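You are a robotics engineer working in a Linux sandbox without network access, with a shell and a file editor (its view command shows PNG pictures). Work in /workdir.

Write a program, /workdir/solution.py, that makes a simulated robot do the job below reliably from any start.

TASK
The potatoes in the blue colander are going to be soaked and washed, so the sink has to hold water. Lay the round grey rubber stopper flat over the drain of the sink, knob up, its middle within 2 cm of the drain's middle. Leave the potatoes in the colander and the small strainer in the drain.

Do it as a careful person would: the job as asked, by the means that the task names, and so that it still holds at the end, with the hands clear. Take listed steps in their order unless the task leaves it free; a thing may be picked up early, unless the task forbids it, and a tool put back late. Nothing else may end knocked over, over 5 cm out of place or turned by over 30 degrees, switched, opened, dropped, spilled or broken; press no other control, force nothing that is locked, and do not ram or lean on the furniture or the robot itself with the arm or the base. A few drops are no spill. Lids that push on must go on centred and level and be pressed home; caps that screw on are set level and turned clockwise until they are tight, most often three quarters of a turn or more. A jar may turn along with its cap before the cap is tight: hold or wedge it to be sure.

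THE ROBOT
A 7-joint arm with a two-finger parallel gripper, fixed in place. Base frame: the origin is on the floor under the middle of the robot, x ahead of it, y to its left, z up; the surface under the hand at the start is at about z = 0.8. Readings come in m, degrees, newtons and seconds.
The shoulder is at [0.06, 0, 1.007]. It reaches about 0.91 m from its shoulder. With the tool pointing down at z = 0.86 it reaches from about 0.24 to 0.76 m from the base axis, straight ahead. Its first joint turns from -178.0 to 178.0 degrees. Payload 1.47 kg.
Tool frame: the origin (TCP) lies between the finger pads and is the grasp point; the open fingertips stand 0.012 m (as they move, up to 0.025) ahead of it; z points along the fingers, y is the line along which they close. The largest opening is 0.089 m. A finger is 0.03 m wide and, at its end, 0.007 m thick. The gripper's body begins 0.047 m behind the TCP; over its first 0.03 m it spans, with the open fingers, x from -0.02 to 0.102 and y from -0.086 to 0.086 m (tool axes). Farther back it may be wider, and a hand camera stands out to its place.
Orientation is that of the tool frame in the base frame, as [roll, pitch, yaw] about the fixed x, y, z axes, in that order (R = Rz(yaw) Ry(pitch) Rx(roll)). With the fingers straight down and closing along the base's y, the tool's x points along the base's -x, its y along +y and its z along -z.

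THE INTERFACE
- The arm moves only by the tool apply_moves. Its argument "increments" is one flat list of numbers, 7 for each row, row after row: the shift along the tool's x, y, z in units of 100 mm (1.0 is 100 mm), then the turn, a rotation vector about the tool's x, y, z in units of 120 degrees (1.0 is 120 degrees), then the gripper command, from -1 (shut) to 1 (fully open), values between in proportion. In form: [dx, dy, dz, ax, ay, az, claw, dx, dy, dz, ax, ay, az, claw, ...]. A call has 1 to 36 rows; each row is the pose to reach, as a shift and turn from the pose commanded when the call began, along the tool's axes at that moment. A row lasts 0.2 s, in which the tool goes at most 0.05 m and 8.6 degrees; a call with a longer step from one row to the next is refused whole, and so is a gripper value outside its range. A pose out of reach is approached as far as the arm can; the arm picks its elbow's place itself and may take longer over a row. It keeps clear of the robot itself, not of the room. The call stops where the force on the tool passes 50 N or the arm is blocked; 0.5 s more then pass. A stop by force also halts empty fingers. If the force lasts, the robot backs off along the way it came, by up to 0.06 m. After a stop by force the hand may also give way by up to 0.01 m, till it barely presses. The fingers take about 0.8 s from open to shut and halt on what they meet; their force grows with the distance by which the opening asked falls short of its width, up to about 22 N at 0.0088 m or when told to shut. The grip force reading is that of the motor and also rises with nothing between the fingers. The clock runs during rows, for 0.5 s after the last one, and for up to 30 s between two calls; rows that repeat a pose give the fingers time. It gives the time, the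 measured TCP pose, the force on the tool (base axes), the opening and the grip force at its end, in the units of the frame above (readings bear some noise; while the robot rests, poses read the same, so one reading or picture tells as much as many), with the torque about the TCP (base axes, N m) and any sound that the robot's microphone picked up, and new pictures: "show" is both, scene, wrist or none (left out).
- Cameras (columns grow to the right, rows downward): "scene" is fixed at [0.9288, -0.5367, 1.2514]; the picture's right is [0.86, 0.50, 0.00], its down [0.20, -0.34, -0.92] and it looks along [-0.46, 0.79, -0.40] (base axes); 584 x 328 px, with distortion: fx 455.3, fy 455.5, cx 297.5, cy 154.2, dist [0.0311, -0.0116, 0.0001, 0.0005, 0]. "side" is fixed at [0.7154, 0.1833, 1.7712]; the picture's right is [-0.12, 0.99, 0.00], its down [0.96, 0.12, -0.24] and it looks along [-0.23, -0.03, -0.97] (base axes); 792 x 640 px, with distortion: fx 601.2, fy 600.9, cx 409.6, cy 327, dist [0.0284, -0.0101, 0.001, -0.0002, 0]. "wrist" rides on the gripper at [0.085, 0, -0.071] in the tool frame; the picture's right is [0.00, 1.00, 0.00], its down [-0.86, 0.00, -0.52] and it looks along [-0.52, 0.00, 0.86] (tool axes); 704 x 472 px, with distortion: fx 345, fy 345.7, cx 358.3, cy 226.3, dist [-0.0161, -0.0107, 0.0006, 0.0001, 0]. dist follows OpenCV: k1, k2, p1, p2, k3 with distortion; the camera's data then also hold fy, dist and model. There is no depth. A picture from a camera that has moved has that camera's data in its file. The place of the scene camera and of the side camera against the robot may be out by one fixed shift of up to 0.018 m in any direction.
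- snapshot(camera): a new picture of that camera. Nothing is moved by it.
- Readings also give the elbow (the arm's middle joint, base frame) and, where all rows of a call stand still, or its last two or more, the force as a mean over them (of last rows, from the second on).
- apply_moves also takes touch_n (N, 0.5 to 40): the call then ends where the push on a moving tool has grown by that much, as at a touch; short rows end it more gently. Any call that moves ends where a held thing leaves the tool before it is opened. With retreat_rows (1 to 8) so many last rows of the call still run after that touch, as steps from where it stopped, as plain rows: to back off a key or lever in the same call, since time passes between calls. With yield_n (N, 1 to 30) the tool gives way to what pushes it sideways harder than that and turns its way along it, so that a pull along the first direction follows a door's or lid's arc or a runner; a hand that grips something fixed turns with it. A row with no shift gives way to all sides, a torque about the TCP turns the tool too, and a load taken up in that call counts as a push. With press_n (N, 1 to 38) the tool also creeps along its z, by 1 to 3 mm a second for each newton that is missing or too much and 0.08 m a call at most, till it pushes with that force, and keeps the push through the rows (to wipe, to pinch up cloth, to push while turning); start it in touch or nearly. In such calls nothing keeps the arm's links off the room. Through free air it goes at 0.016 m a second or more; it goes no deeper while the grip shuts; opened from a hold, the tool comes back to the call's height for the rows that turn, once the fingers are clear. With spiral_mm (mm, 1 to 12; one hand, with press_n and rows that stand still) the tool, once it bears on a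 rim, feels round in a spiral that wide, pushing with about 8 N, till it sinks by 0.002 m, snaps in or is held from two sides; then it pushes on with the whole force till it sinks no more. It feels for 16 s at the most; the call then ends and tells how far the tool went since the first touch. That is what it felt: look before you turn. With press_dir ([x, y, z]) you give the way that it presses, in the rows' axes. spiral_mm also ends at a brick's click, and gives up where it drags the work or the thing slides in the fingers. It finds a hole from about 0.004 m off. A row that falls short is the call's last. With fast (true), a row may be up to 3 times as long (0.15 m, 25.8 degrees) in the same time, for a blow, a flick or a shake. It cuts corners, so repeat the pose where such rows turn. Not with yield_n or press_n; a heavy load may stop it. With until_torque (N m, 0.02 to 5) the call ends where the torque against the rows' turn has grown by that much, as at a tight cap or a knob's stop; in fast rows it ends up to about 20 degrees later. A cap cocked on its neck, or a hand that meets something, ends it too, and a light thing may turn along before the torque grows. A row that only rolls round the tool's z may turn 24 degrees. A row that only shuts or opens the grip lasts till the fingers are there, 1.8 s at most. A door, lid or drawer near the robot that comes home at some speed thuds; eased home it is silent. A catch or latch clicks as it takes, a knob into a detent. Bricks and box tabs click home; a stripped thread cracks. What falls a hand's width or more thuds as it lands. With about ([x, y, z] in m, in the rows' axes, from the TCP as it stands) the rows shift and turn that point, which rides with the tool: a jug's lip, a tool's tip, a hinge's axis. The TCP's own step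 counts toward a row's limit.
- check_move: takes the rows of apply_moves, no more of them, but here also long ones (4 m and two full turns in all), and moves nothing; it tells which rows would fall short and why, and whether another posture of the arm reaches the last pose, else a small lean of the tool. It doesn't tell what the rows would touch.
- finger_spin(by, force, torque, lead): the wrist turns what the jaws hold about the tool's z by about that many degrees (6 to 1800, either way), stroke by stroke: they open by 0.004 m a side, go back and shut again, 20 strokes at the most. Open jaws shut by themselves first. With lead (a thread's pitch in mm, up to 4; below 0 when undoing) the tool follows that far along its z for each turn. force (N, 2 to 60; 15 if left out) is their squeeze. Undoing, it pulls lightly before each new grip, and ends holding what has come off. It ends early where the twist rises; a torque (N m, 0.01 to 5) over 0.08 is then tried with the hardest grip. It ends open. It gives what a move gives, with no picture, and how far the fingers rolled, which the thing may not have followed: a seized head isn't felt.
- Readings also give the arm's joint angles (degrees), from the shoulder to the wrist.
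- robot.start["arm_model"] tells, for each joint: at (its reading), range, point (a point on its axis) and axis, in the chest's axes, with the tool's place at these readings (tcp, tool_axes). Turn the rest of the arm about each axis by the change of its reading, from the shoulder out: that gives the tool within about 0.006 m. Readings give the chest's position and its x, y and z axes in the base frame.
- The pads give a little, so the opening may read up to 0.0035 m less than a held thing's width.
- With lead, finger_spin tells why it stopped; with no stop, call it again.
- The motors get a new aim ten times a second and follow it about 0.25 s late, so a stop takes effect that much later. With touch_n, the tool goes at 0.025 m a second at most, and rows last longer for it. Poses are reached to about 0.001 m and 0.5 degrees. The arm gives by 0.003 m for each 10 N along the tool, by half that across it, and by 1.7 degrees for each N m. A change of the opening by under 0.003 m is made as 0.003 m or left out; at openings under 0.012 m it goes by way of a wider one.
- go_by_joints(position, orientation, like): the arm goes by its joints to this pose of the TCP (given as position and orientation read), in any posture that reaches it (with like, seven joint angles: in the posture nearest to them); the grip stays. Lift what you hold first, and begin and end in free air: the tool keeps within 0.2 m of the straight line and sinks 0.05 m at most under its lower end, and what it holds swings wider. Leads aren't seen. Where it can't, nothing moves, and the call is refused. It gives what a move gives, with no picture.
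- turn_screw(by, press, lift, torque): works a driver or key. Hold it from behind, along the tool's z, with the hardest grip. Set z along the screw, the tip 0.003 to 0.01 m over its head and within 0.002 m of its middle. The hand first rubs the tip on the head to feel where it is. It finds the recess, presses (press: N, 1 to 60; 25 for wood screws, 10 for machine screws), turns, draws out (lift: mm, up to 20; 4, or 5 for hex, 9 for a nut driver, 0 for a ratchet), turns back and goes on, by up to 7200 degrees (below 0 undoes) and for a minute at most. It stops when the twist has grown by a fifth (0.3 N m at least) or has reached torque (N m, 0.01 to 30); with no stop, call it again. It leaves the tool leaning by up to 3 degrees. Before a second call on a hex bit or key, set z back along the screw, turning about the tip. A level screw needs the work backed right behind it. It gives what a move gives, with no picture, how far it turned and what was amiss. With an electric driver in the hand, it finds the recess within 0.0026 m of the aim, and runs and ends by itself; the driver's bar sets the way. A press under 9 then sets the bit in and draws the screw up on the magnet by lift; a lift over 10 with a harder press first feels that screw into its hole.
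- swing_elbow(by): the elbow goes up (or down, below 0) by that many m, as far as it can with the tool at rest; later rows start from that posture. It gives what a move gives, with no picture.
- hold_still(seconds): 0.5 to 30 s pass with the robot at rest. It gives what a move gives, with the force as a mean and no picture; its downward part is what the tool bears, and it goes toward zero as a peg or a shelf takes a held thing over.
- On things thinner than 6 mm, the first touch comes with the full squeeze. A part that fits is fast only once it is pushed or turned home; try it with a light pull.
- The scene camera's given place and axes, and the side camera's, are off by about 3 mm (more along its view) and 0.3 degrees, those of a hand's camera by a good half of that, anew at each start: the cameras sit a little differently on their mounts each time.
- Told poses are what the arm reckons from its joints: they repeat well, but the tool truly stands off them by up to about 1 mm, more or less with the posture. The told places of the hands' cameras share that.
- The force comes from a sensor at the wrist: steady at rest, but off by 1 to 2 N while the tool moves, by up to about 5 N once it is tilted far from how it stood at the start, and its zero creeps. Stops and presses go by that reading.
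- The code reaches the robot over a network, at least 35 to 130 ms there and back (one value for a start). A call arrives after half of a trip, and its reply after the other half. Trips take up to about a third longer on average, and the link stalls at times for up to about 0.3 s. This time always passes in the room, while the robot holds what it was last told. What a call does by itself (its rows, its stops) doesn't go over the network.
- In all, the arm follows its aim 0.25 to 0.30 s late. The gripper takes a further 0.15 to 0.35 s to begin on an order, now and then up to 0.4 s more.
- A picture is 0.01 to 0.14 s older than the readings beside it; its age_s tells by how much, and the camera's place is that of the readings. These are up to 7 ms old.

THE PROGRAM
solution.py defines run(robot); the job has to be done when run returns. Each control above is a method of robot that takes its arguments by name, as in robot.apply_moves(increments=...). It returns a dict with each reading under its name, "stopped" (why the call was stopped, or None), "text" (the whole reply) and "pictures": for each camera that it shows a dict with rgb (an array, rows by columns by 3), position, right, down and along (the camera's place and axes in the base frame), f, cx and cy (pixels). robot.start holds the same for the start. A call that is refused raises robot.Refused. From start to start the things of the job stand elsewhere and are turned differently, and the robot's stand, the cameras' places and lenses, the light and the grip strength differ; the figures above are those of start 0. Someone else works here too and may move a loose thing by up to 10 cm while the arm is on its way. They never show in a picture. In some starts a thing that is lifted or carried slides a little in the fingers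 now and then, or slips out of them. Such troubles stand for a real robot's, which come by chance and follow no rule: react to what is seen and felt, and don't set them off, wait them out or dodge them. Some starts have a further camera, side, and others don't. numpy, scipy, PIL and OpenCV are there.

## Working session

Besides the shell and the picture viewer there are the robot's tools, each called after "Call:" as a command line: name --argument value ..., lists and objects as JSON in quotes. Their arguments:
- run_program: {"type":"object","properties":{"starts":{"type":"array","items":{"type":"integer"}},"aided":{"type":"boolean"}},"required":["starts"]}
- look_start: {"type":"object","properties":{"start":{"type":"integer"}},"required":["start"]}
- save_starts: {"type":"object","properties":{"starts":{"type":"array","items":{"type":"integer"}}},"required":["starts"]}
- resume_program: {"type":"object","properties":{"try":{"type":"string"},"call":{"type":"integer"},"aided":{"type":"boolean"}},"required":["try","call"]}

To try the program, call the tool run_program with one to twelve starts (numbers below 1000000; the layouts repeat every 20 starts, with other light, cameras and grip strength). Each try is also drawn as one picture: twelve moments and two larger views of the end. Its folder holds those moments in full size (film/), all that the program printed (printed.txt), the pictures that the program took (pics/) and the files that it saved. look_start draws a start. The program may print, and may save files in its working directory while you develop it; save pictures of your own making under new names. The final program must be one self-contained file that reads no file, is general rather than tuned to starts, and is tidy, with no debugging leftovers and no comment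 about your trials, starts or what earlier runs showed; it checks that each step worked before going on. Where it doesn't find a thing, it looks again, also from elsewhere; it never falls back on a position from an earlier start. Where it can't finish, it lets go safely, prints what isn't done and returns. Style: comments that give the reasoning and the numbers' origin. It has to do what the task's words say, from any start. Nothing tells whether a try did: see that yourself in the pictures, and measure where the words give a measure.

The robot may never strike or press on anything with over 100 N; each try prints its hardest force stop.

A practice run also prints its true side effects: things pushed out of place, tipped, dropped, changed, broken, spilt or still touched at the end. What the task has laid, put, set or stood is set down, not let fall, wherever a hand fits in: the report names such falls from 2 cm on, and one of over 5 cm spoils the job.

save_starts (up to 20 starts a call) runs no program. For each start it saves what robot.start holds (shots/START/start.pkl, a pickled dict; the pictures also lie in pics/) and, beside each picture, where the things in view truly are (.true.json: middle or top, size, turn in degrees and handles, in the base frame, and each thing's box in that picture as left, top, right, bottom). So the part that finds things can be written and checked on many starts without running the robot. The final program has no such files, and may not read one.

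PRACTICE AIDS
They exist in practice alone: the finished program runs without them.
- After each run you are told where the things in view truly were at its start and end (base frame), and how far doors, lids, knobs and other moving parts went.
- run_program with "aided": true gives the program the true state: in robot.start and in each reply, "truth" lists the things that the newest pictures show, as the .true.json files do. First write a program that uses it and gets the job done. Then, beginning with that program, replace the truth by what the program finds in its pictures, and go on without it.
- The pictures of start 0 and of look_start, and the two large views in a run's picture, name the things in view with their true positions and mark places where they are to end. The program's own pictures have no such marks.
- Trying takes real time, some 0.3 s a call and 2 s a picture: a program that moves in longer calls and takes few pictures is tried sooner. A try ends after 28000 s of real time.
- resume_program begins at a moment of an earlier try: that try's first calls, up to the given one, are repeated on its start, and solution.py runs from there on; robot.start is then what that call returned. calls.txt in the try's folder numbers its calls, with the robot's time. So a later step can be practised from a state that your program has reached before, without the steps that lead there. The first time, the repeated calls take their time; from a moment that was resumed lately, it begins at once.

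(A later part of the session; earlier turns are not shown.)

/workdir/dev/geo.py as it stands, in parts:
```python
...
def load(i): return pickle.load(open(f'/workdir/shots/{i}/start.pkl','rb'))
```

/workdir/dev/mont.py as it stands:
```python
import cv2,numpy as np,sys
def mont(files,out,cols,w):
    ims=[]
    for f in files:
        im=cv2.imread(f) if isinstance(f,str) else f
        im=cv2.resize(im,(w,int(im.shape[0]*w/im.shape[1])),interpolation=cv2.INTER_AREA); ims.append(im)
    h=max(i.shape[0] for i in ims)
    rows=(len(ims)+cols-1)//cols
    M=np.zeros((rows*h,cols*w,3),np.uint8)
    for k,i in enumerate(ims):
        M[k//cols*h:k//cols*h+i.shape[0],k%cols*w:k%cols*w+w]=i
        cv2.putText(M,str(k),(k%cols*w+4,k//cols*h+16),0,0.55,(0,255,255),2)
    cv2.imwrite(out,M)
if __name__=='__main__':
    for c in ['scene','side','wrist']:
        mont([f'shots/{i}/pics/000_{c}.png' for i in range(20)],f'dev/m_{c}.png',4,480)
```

Call:
run_program --starts '[0]' --aided true

```text
start 0: the program ran to its end; ended at 49 s after 40 calls; force stops 0; side effects: none; picture: runs/002_start0/film.png
truly, at the start (base frame, m): sink stopper middle [0.397, 0.403, 0.813], turned 93.0 degrees; sink top [0.811, 0.214, 0.65], turned -90.0 degrees; potato middle [0.611, -0.137, 0.831], turned -90.0 degrees; potato middle [0.584, -0.22, 0.827], turned -90.0 degrees; blue colander middle [0.651, -0.196, 0.86], turned -90.0 degrees; potato middle [0.702, -0.136, 0.826], turned -89.0 degrees; potato middle [0.654, -0.272, 0.83], turned -90.0 degrees; potato middle [0.722, -0.223, 0.832], turned -90.0 degrees
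truly, at the end (base frame, m): sink stopper middle [0.801, 0.231, 0.663], turned 170.0 degrees; sink top [0.811, 0.214, 0.65], turned -90.0 degrees; tap lever middle [0.915, 0.377, 0.852], turned to 0.0 degrees (shut 0.0, open 28.0); chilli stalk middle [0.789, 0.321, 0.651], turned -128.0 degrees; potato peel middle [0.788, 0.353, 0.651], turned -40.0 degrees; mixer ring middle [0.924, 0.391, 0.843], turned to 12.0 degrees (shut 60.0, open -30.0); herb scrap middle [0.747, 0.389, 0.651], turned -80.0 degrees; tap spout middle [0.926, 0.392, 1.039], turned to 0.0 degrees (shut -35.0, open 35.0); potato middle [0.702, -0.136, 0.826], turned -89.0 degrees; potato middle [0.611, -0.137, 0.831], turned -90.0 degrees; wrapped straw middle [0.915, 0.53, 0.811], turned -91.0 degrees; jug top middle [1.029, 0.004, 0.942], turned -78.0 degrees; blue colander middle [0.651, -0.196, 0.86], turned -90.0 degrees; wrapped straw middle [0.922, 0.546, 0.811], turned -89.0 degrees; wrapped straw middle [0.915, 0.563, 0.811], turned -91.0 degrees; straw box lid middle [0.919, 0.577, 0.846], turned -90.0 degrees
truly, parts that move: tap spout turns from -35 (shut) to 35 (open) degrees: 0 at the start, 0 to 0 on the way, 0 at the end; tap lever turns from 0 (shut) to 28 (open) degrees: 0 at the start, 0 to 0 on the way, 0 at the end; mixer ring turns from 60 (shut) to -30 (open) degrees: 12 at the start, 12 to 12 on the way, 12 at the end; strainer bail turns from 0 (shut) to 180 (open) degrees: -0 at the start, -0 to -0 on the way, -0 at the end; turntable tray turns from 0 (shut) to 360 (open) degrees: -0 at the start, -0 to -0 on the way, -0 at the end
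0.74   0.2114 0.8746] -> [0.7391 0.2126 0.8734] F [-0.2, 0.1, -0.6] gap 0.0158 22.0 q [6.3, 38.5, 13.7, 88.0, -14.9, 31.3, 9.0] None
look over {'name': 'sink stopper', 'centre': [0.746, 0.215, 0.852], 'size': [0.116, 0.116, 0.027], 'yaw': 170.0, 'tilt': 0, 'foot_top_z': [0.838, 0.866], 'handles': [[0.746, 0.215, 0.859]]}
move [0.7938 0.2281 0.7156] -> [0.7947 0.2285 0.715 ] F [-0.1, -0.2, -0.8] gap 0.0158 21.3 q [9.9, 67.3, 11.2, 63.9, -18.5, 26.1, 9.6] None
look low {'name': 'sink stopper', 'centre': [0.802, 0.231, 0.695], 'size': [0.116, 0.116, 0.027], 'yaw': 170.0, 'tilt': 0, 'foot_top_z': [0.681, 0.709], 'handles': [[0.802, 0.231, 0.701]]}
move [0.7938 0.2281 0.6756] -> [0.7941 0.2286 0.6842] F [-0.3, -0.3, 0.3] gap 0.0165 22.0 q [10.6, 71.6, 10.3, 61.3, -18.5, 24.1, 9.9] stopped in row 19: the force on the tool changed by as much as was asked; the commanded pose now lies on the row's line, as far along as the tool got
t: 43.9
position: [0.7941, 0.2286, 0.6842]
orientation: [-179.9, -24.2, 17.3]
contact_force: [-0.3, -0.3, 0.3]
ft_torque: [0.01, 0.04, 0.04]
finger_gap: 0.0165
grip_force: 22.0
joint angles: [10.6, 71.6, 10.3, 61.3, -18.5, 24.1, 9.9]
elbow: [0.3482, 0.0628, 1.0509]
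joints allow a turn about the tool's z of: [200.0, -200.0]
chest position: [-0.0001, -0.0001, 1.007]
chest axes: [[1.0, 0.0, 0.0], [0.0, 1.0, 0.0], [0.0, 0.0, 1.0]]
stopped in row 19: the force on the tool changed by as much as was asked; the commanded pose now lies on the row's line, as far along as the tool got
look down {'name': 'sink stopper', 'centre': [0.802, 0.231, 0.664], 'size': [0.116, 0.116, 0.027], 'yaw': 170.0, 'tilt': 0, 'foot_top_z': [0.65, 0.677], 'handles': [[0.802, 0.231, 0.67]]}
move [0.7941 0.2286 0.6842] -> [0.7932 0.2282 0.6841] F [0.0, 0.0, 0.0] gap 0.0488 0.0 q [10.6, 71.6, 10.4, 61.0, -18.4, 24.9, 9.8] None
move [0.7582 0.2173 0.7663] -> [0.758  0.217  0.7663] F [-0.2, -0.2, 0.1] gap 0.0488 0.0 q [8.4, 52.7, 10.8, 82.3, -18.6, 22.4, 11.7] None
look after {'name': 'sink stopper', 'centre': [0.801, 0.231, 0.663], 'size': [0.116, 0.116, 0.027], 'yaw': 170.0, 'tilt': 0, 'foot_top_z': [0.65, 0.677], 'handles': [[0.801, 0.231, 0.67]]}
move [0.7114 0.2025 0.8759] -> [0.7112 0.2034 0.8758] F [-0.2, -0.3, 0.2] gap 0.0888 0.1 q [4.4, 32.7, 14.7, 97.5, -15.4, 27.3, 10.3] None
look after2 {'name': 'sink stopper', 'centre': [0.801, 0.231, 0.663], 'size': [0.116, 0.116, 0.027], 'yaw': 170.0, 'tilt': 0, 'foot_top_z': [0.65, 0.677], 'handles': [[0.801, 0.231, 0.67]]}
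```

```bash
cd /workdir; ls runs/002_start0 runs/002_start0/*/ | head -80; grep -E '^(move|look|joint ang|stopped)' runs/002_start0/printed.txt | cut -c1-200 | sed "s/{'name': 'sink stopper', //; s/'size.*'tilt/tilt/" | head -34
```

```text
runs/002_start0:
calls.txt
film
film.png
pics
printed.txt
shots.pkl
solution.py

runs/002_start0/film/:
00_0s.png
01_7s.png
02_7s.png
03_12s.png
04_19s.png
05_25s.png
06_25s.png
07_34s.png
08_39s.png
09_44s.png
10_44s.png
11_49s.png

runs/002_start0/pics/:
000_scene.json
000_scene.png
000_side.json
000_side.png
000_wrist.json
000_wrist.png
003_wrist.json
003_wrist.png
006_wrist.json
006_wrist.png
008_wrist.json
008_wrist.png
010_wrist.json
010_wrist.png
013_wrist.json
013_wrist.png
018_wrist.json
018_wrist.png
020_wrist.json
020_wrist.png
022_wrist.json
022_wrist.png
027_wrist.json
027_wrist.png
029_wrist.json
029_wrist.png
032_wrist.json
032_wrist.png
034_wrist.json
034_wrist.png
037_wrist.json
037_wrist.png
039_wrist.json
039_wrist.png
040_side.json
040_side.png
041_scene.json
041_scene.png
044_wrist.json
044_wrist.png
046_wrist.json
046_wrist.png
move [ 0.3885 -0.0777  1.15  ] -> [ 0.3877 -0.0779  1.1498] F [0.3, -0.2, -0.1] gap 0.0888 0.2 q [-101.9, -53.6, 44.4, 107.1, 37.5, 112.0, 124.4] None
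joint angles: [10.4, 2.5, 10.6, 75.1, -0.6, 102.4, 0.2]
look survey 'centre': [0.397, 0.403, 0.813], tilt': 0, 'foot_top_z': [0.8, 0.827], 'handles': [[0.397, 0.403, 0.82]]}
move [0.66 0.15 1.  ] -> [0.6596 0.1495 0.9996] F [0.2, -0.1, 0.2] gap 0.0888 0.1 q [7.2, 11.4, 7.2, 106.1, -1.7, 38.7, 1.2] None
look sinkA 'centre': [0.397, 0.403, 0.813], tilt': 0, 'foot_top_z': [0.8, 0.827], 'handles': [[0.397, 0.403, 0.82]]}
move [0.74 0.18 0.86] -> [0.7408 0.18   0.8612] F [-0.3, -0.3, 0.2] gap 0.0888 0.1 q [9.3, 37.1, 6.3, 91.9, -5.3, 26.9, 0.9] None
look sinkB 'centre': [0.397, 0.403, 0.813], tilt': 0, 'foot_top_z': [0.8, 0.827], 'handles': [[0.397, 0.403, 0.82]]}
move [0.74 0.26 0.86] -> [0.7393 0.2597 0.8592] F [0.0, -0.1, 0.1] gap 0.0888 0.1 q [18.1, 42.0, 4.0, 83.5, -7.8, 31.2, 9.0] None
look sinkC 'centre': [0.397, 0.403, 0.813], tilt': 0, 'foot_top_z': [0.8, 0.827], 'handles': [[0.397, 0.403, 0.82]]}
move [0.77 0.23 0.77] -> [0.7703 0.2299 0.7692] F [-0.2, -0.2, 0.2] gap 0.0888 0.0 q [14.7, 54.8, 4.3, 76.8, -7.5, 24.7, 5.2] None
look sinkD 'centre': [0.397, 0.403, 0.813], tilt': 0, 'foot_top_z': [0.8, 0.827], 'handles': [[0.397, 0.403, 0.82]]}
move [0.72 0.21 0.89] -> [0.7196 0.2098 0.8903] F [-0.2, -0.3, 0.1] gap 0.0888 0.1 q [12.6, 32.4, 5.9, 94.5, -6.3, 29.1, 4.4] None
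move [0.55   0.2098 0.98  ] -> [0.5493 0.2104 0.9794] F [0.0, -0.4, 0.2] gap 0.0888 0.0 q [15.3, -3.2, 8.6, 127.4, -4.4, 31.8, 9.9] None
move [0.397 0.403 0.98 ] -> [0.3976 0.4032 0.9812] F [-0.3, -0.2, 0.0] gap 0.0888 0.2 q [37.7, 21.2, 26.5, 89.7, -29.2, 86.4, 129.6] None
look near 'centre': [0.397, 0.403, 0.813], tilt': 0, 'foot_top_z': [0.8, 0.827], 'handles': [[0.397, 0.403, 0.82]]}
move [0.397 0.403 0.88 ] -> [0.3965 0.4038 0.8808] F [0.0, -0.3, 0.1] gap 0.0488 0.0 q [37.9, 26.2, 24.6, 99.1, -32.0, 73.3, 135.2] None
look near2 'centre': [0.397, 0.403, 0.813], tilt': 0, 'foot_top_z': [0.8, 0.827], 'handles': [[0.397, 0.403, 0.82]]}
move [0.3937 0.4086 0.8476] -> [0.3942 0.4074 0.8466] F [0.0, 0.0, 0.1] gap 0.0488 0.0 q [39.2, 29.5, 23.6, 99.9, -34.0, 70.3, 137.9] None
look near3 'centre': [0.397, 0.403, 0.813], tilt': 0, 'foot_top_z': [0.8, 0.827], 'handles': [[0.397, 0.403, 0.82]]}
move [0.3937 0.4086 0.8236] -> [0.3934 0.4084 0.8308] F [0.0, -0.2, 0.3] gap 0.0488 0.0 q [39.6, 31.0, 23.0, 100.3, -34.8, 68.6, 139.0] stopped in row 11: the force on the tool changed by as much as w
joint angles: [39.6, 31.0, 23.0, 100.3, -34.8, 68.6, 139.0]
stopped in row 11: the force on the tool changed by as much as was asked; the commanded pose now lies on the row's line, as far along as the tool got
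move [0.3934 0.4084 0.8348] -> [0.3935 0.4087 0.8347] F [-0.2, 0.0, -0.1] gap 0.0488 0.1 q [39.6, 30.6, 23.1, 100.2, -34.5, 69.0, 138.7] None
move [0.3935 0.4087 0.8347] -> [0.3934 0.4089 0.8348] F [-0.2, -0.3, 0.0] gap 0.0185 21.6 q [39.6, 30.3, 23.1, 100.8, -34.8, 68.5, 139.2] None
joint angles: [39.6, 30.3, 23.1, 100.8, -34.8, 68.5, 139.2]
look gripped 'centre': [0.397, 0.403, 0.814], tilt': 0, 'foot_top_z': [0.8, 0.827], 'handles': [[0.397, 0.403, 0.82]]}
move [0.3934 0.4089 0.8748] -> [0.3941 0.4089 0.8746] F [0.1, -0.2, -0.4] gap 0.0158 22.0 q [39.2, 27.1, 23.8, 98.6, -32.0, 72.9, 135.8] None
look lifted 'centre': [0.397, 0.403, 0.853], tilt': 1, 'foot_top_z': [0.839, 0.867], 'handles': [[0.397, 0.403, 0.86]]}
move [0.56   0.1554 0.8746] -> [0.5601 0.155  0.8758] F [-0.3, -0.3, -0.7] gap 0.0158 21.8 q [-2.2, 6.2, 18.8, 136.3, -8.1, 13.8, 6.6] None
look carried 'centre': [0.568, 0.157, 0.854], tilt': 1, 'foot_top_z': [0.84, 0.869], 'handles': [[0.567, 0.157, 0.861]]}
move [0.74   0.2114 0.8746] -> [0.7391 0.2126 0.8734] F [-0.2, 0.1, -0.6] gap 0.0158 22.0 q [6.3, 38.5, 13.7, 88.0, -14.9, 31.3, 9.0] None
look over 'centre': [0.746, 0.215, 0.852], tilt': 0, 'foot_top_z': [0.838, 0.866], 'handles': [[0.746, 0.215, 0.859]]}
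move [0.7938 0.2281 0.7156] -> [0.7947 0.2285 0.715 ] F [-0.1, -0.2, -0.8] gap 0.0158 21.3 q [9.9, 67.3, 11.2, 63.9, -18.5, 26.1, 9.6] None
look low 'centre': [0.802, 0.231, 0.695], tilt': 0, 'foot_top_z': [0.681, 0.709], 'handles': [[0.802, 0.231, 0.701]]}
```

View /workdir/runs/002_start0/film.png

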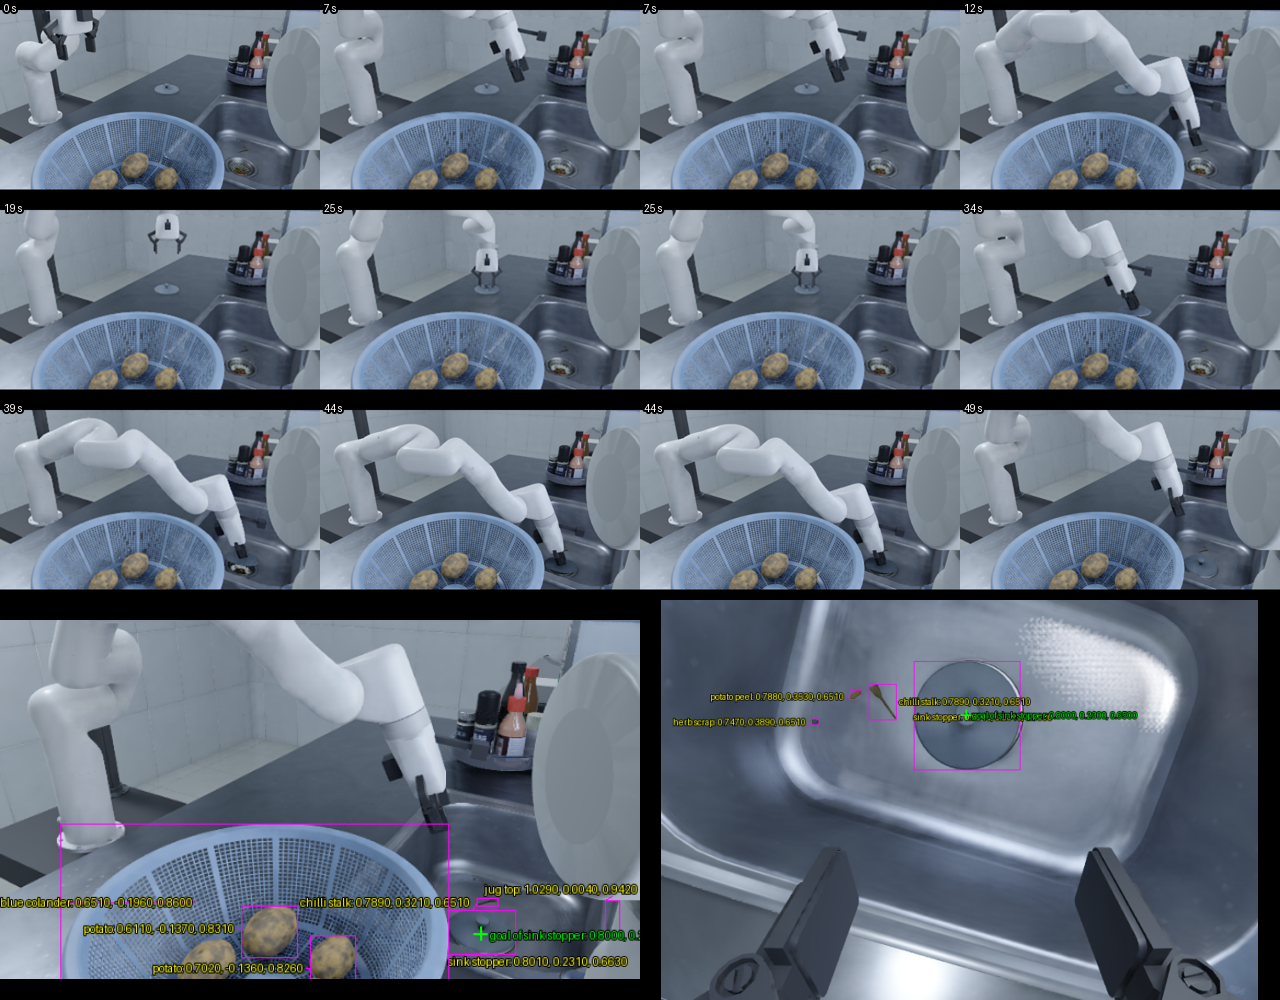

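```bash
cd /workdir; python3 - <<'E'
import sys;sys.path.insert(0,'dev')
from mont import *;import pickle
S=pickle.load(open('runs/002_start0/shots.pkl','rb'));print([s[0] for s in S])
mont([s[1]['rgb'][...,::-1].copy() for s in S],'dev/z.png',4,480)
E
```

```text
['survey', 'sinkA', 'sinkB', 'sinkC', 'sinkD', 'near', 'near2', 'near3', 'gripped', 'lifted', 'carried', 'over', 'low', 'down', 'after', 'after2']
```

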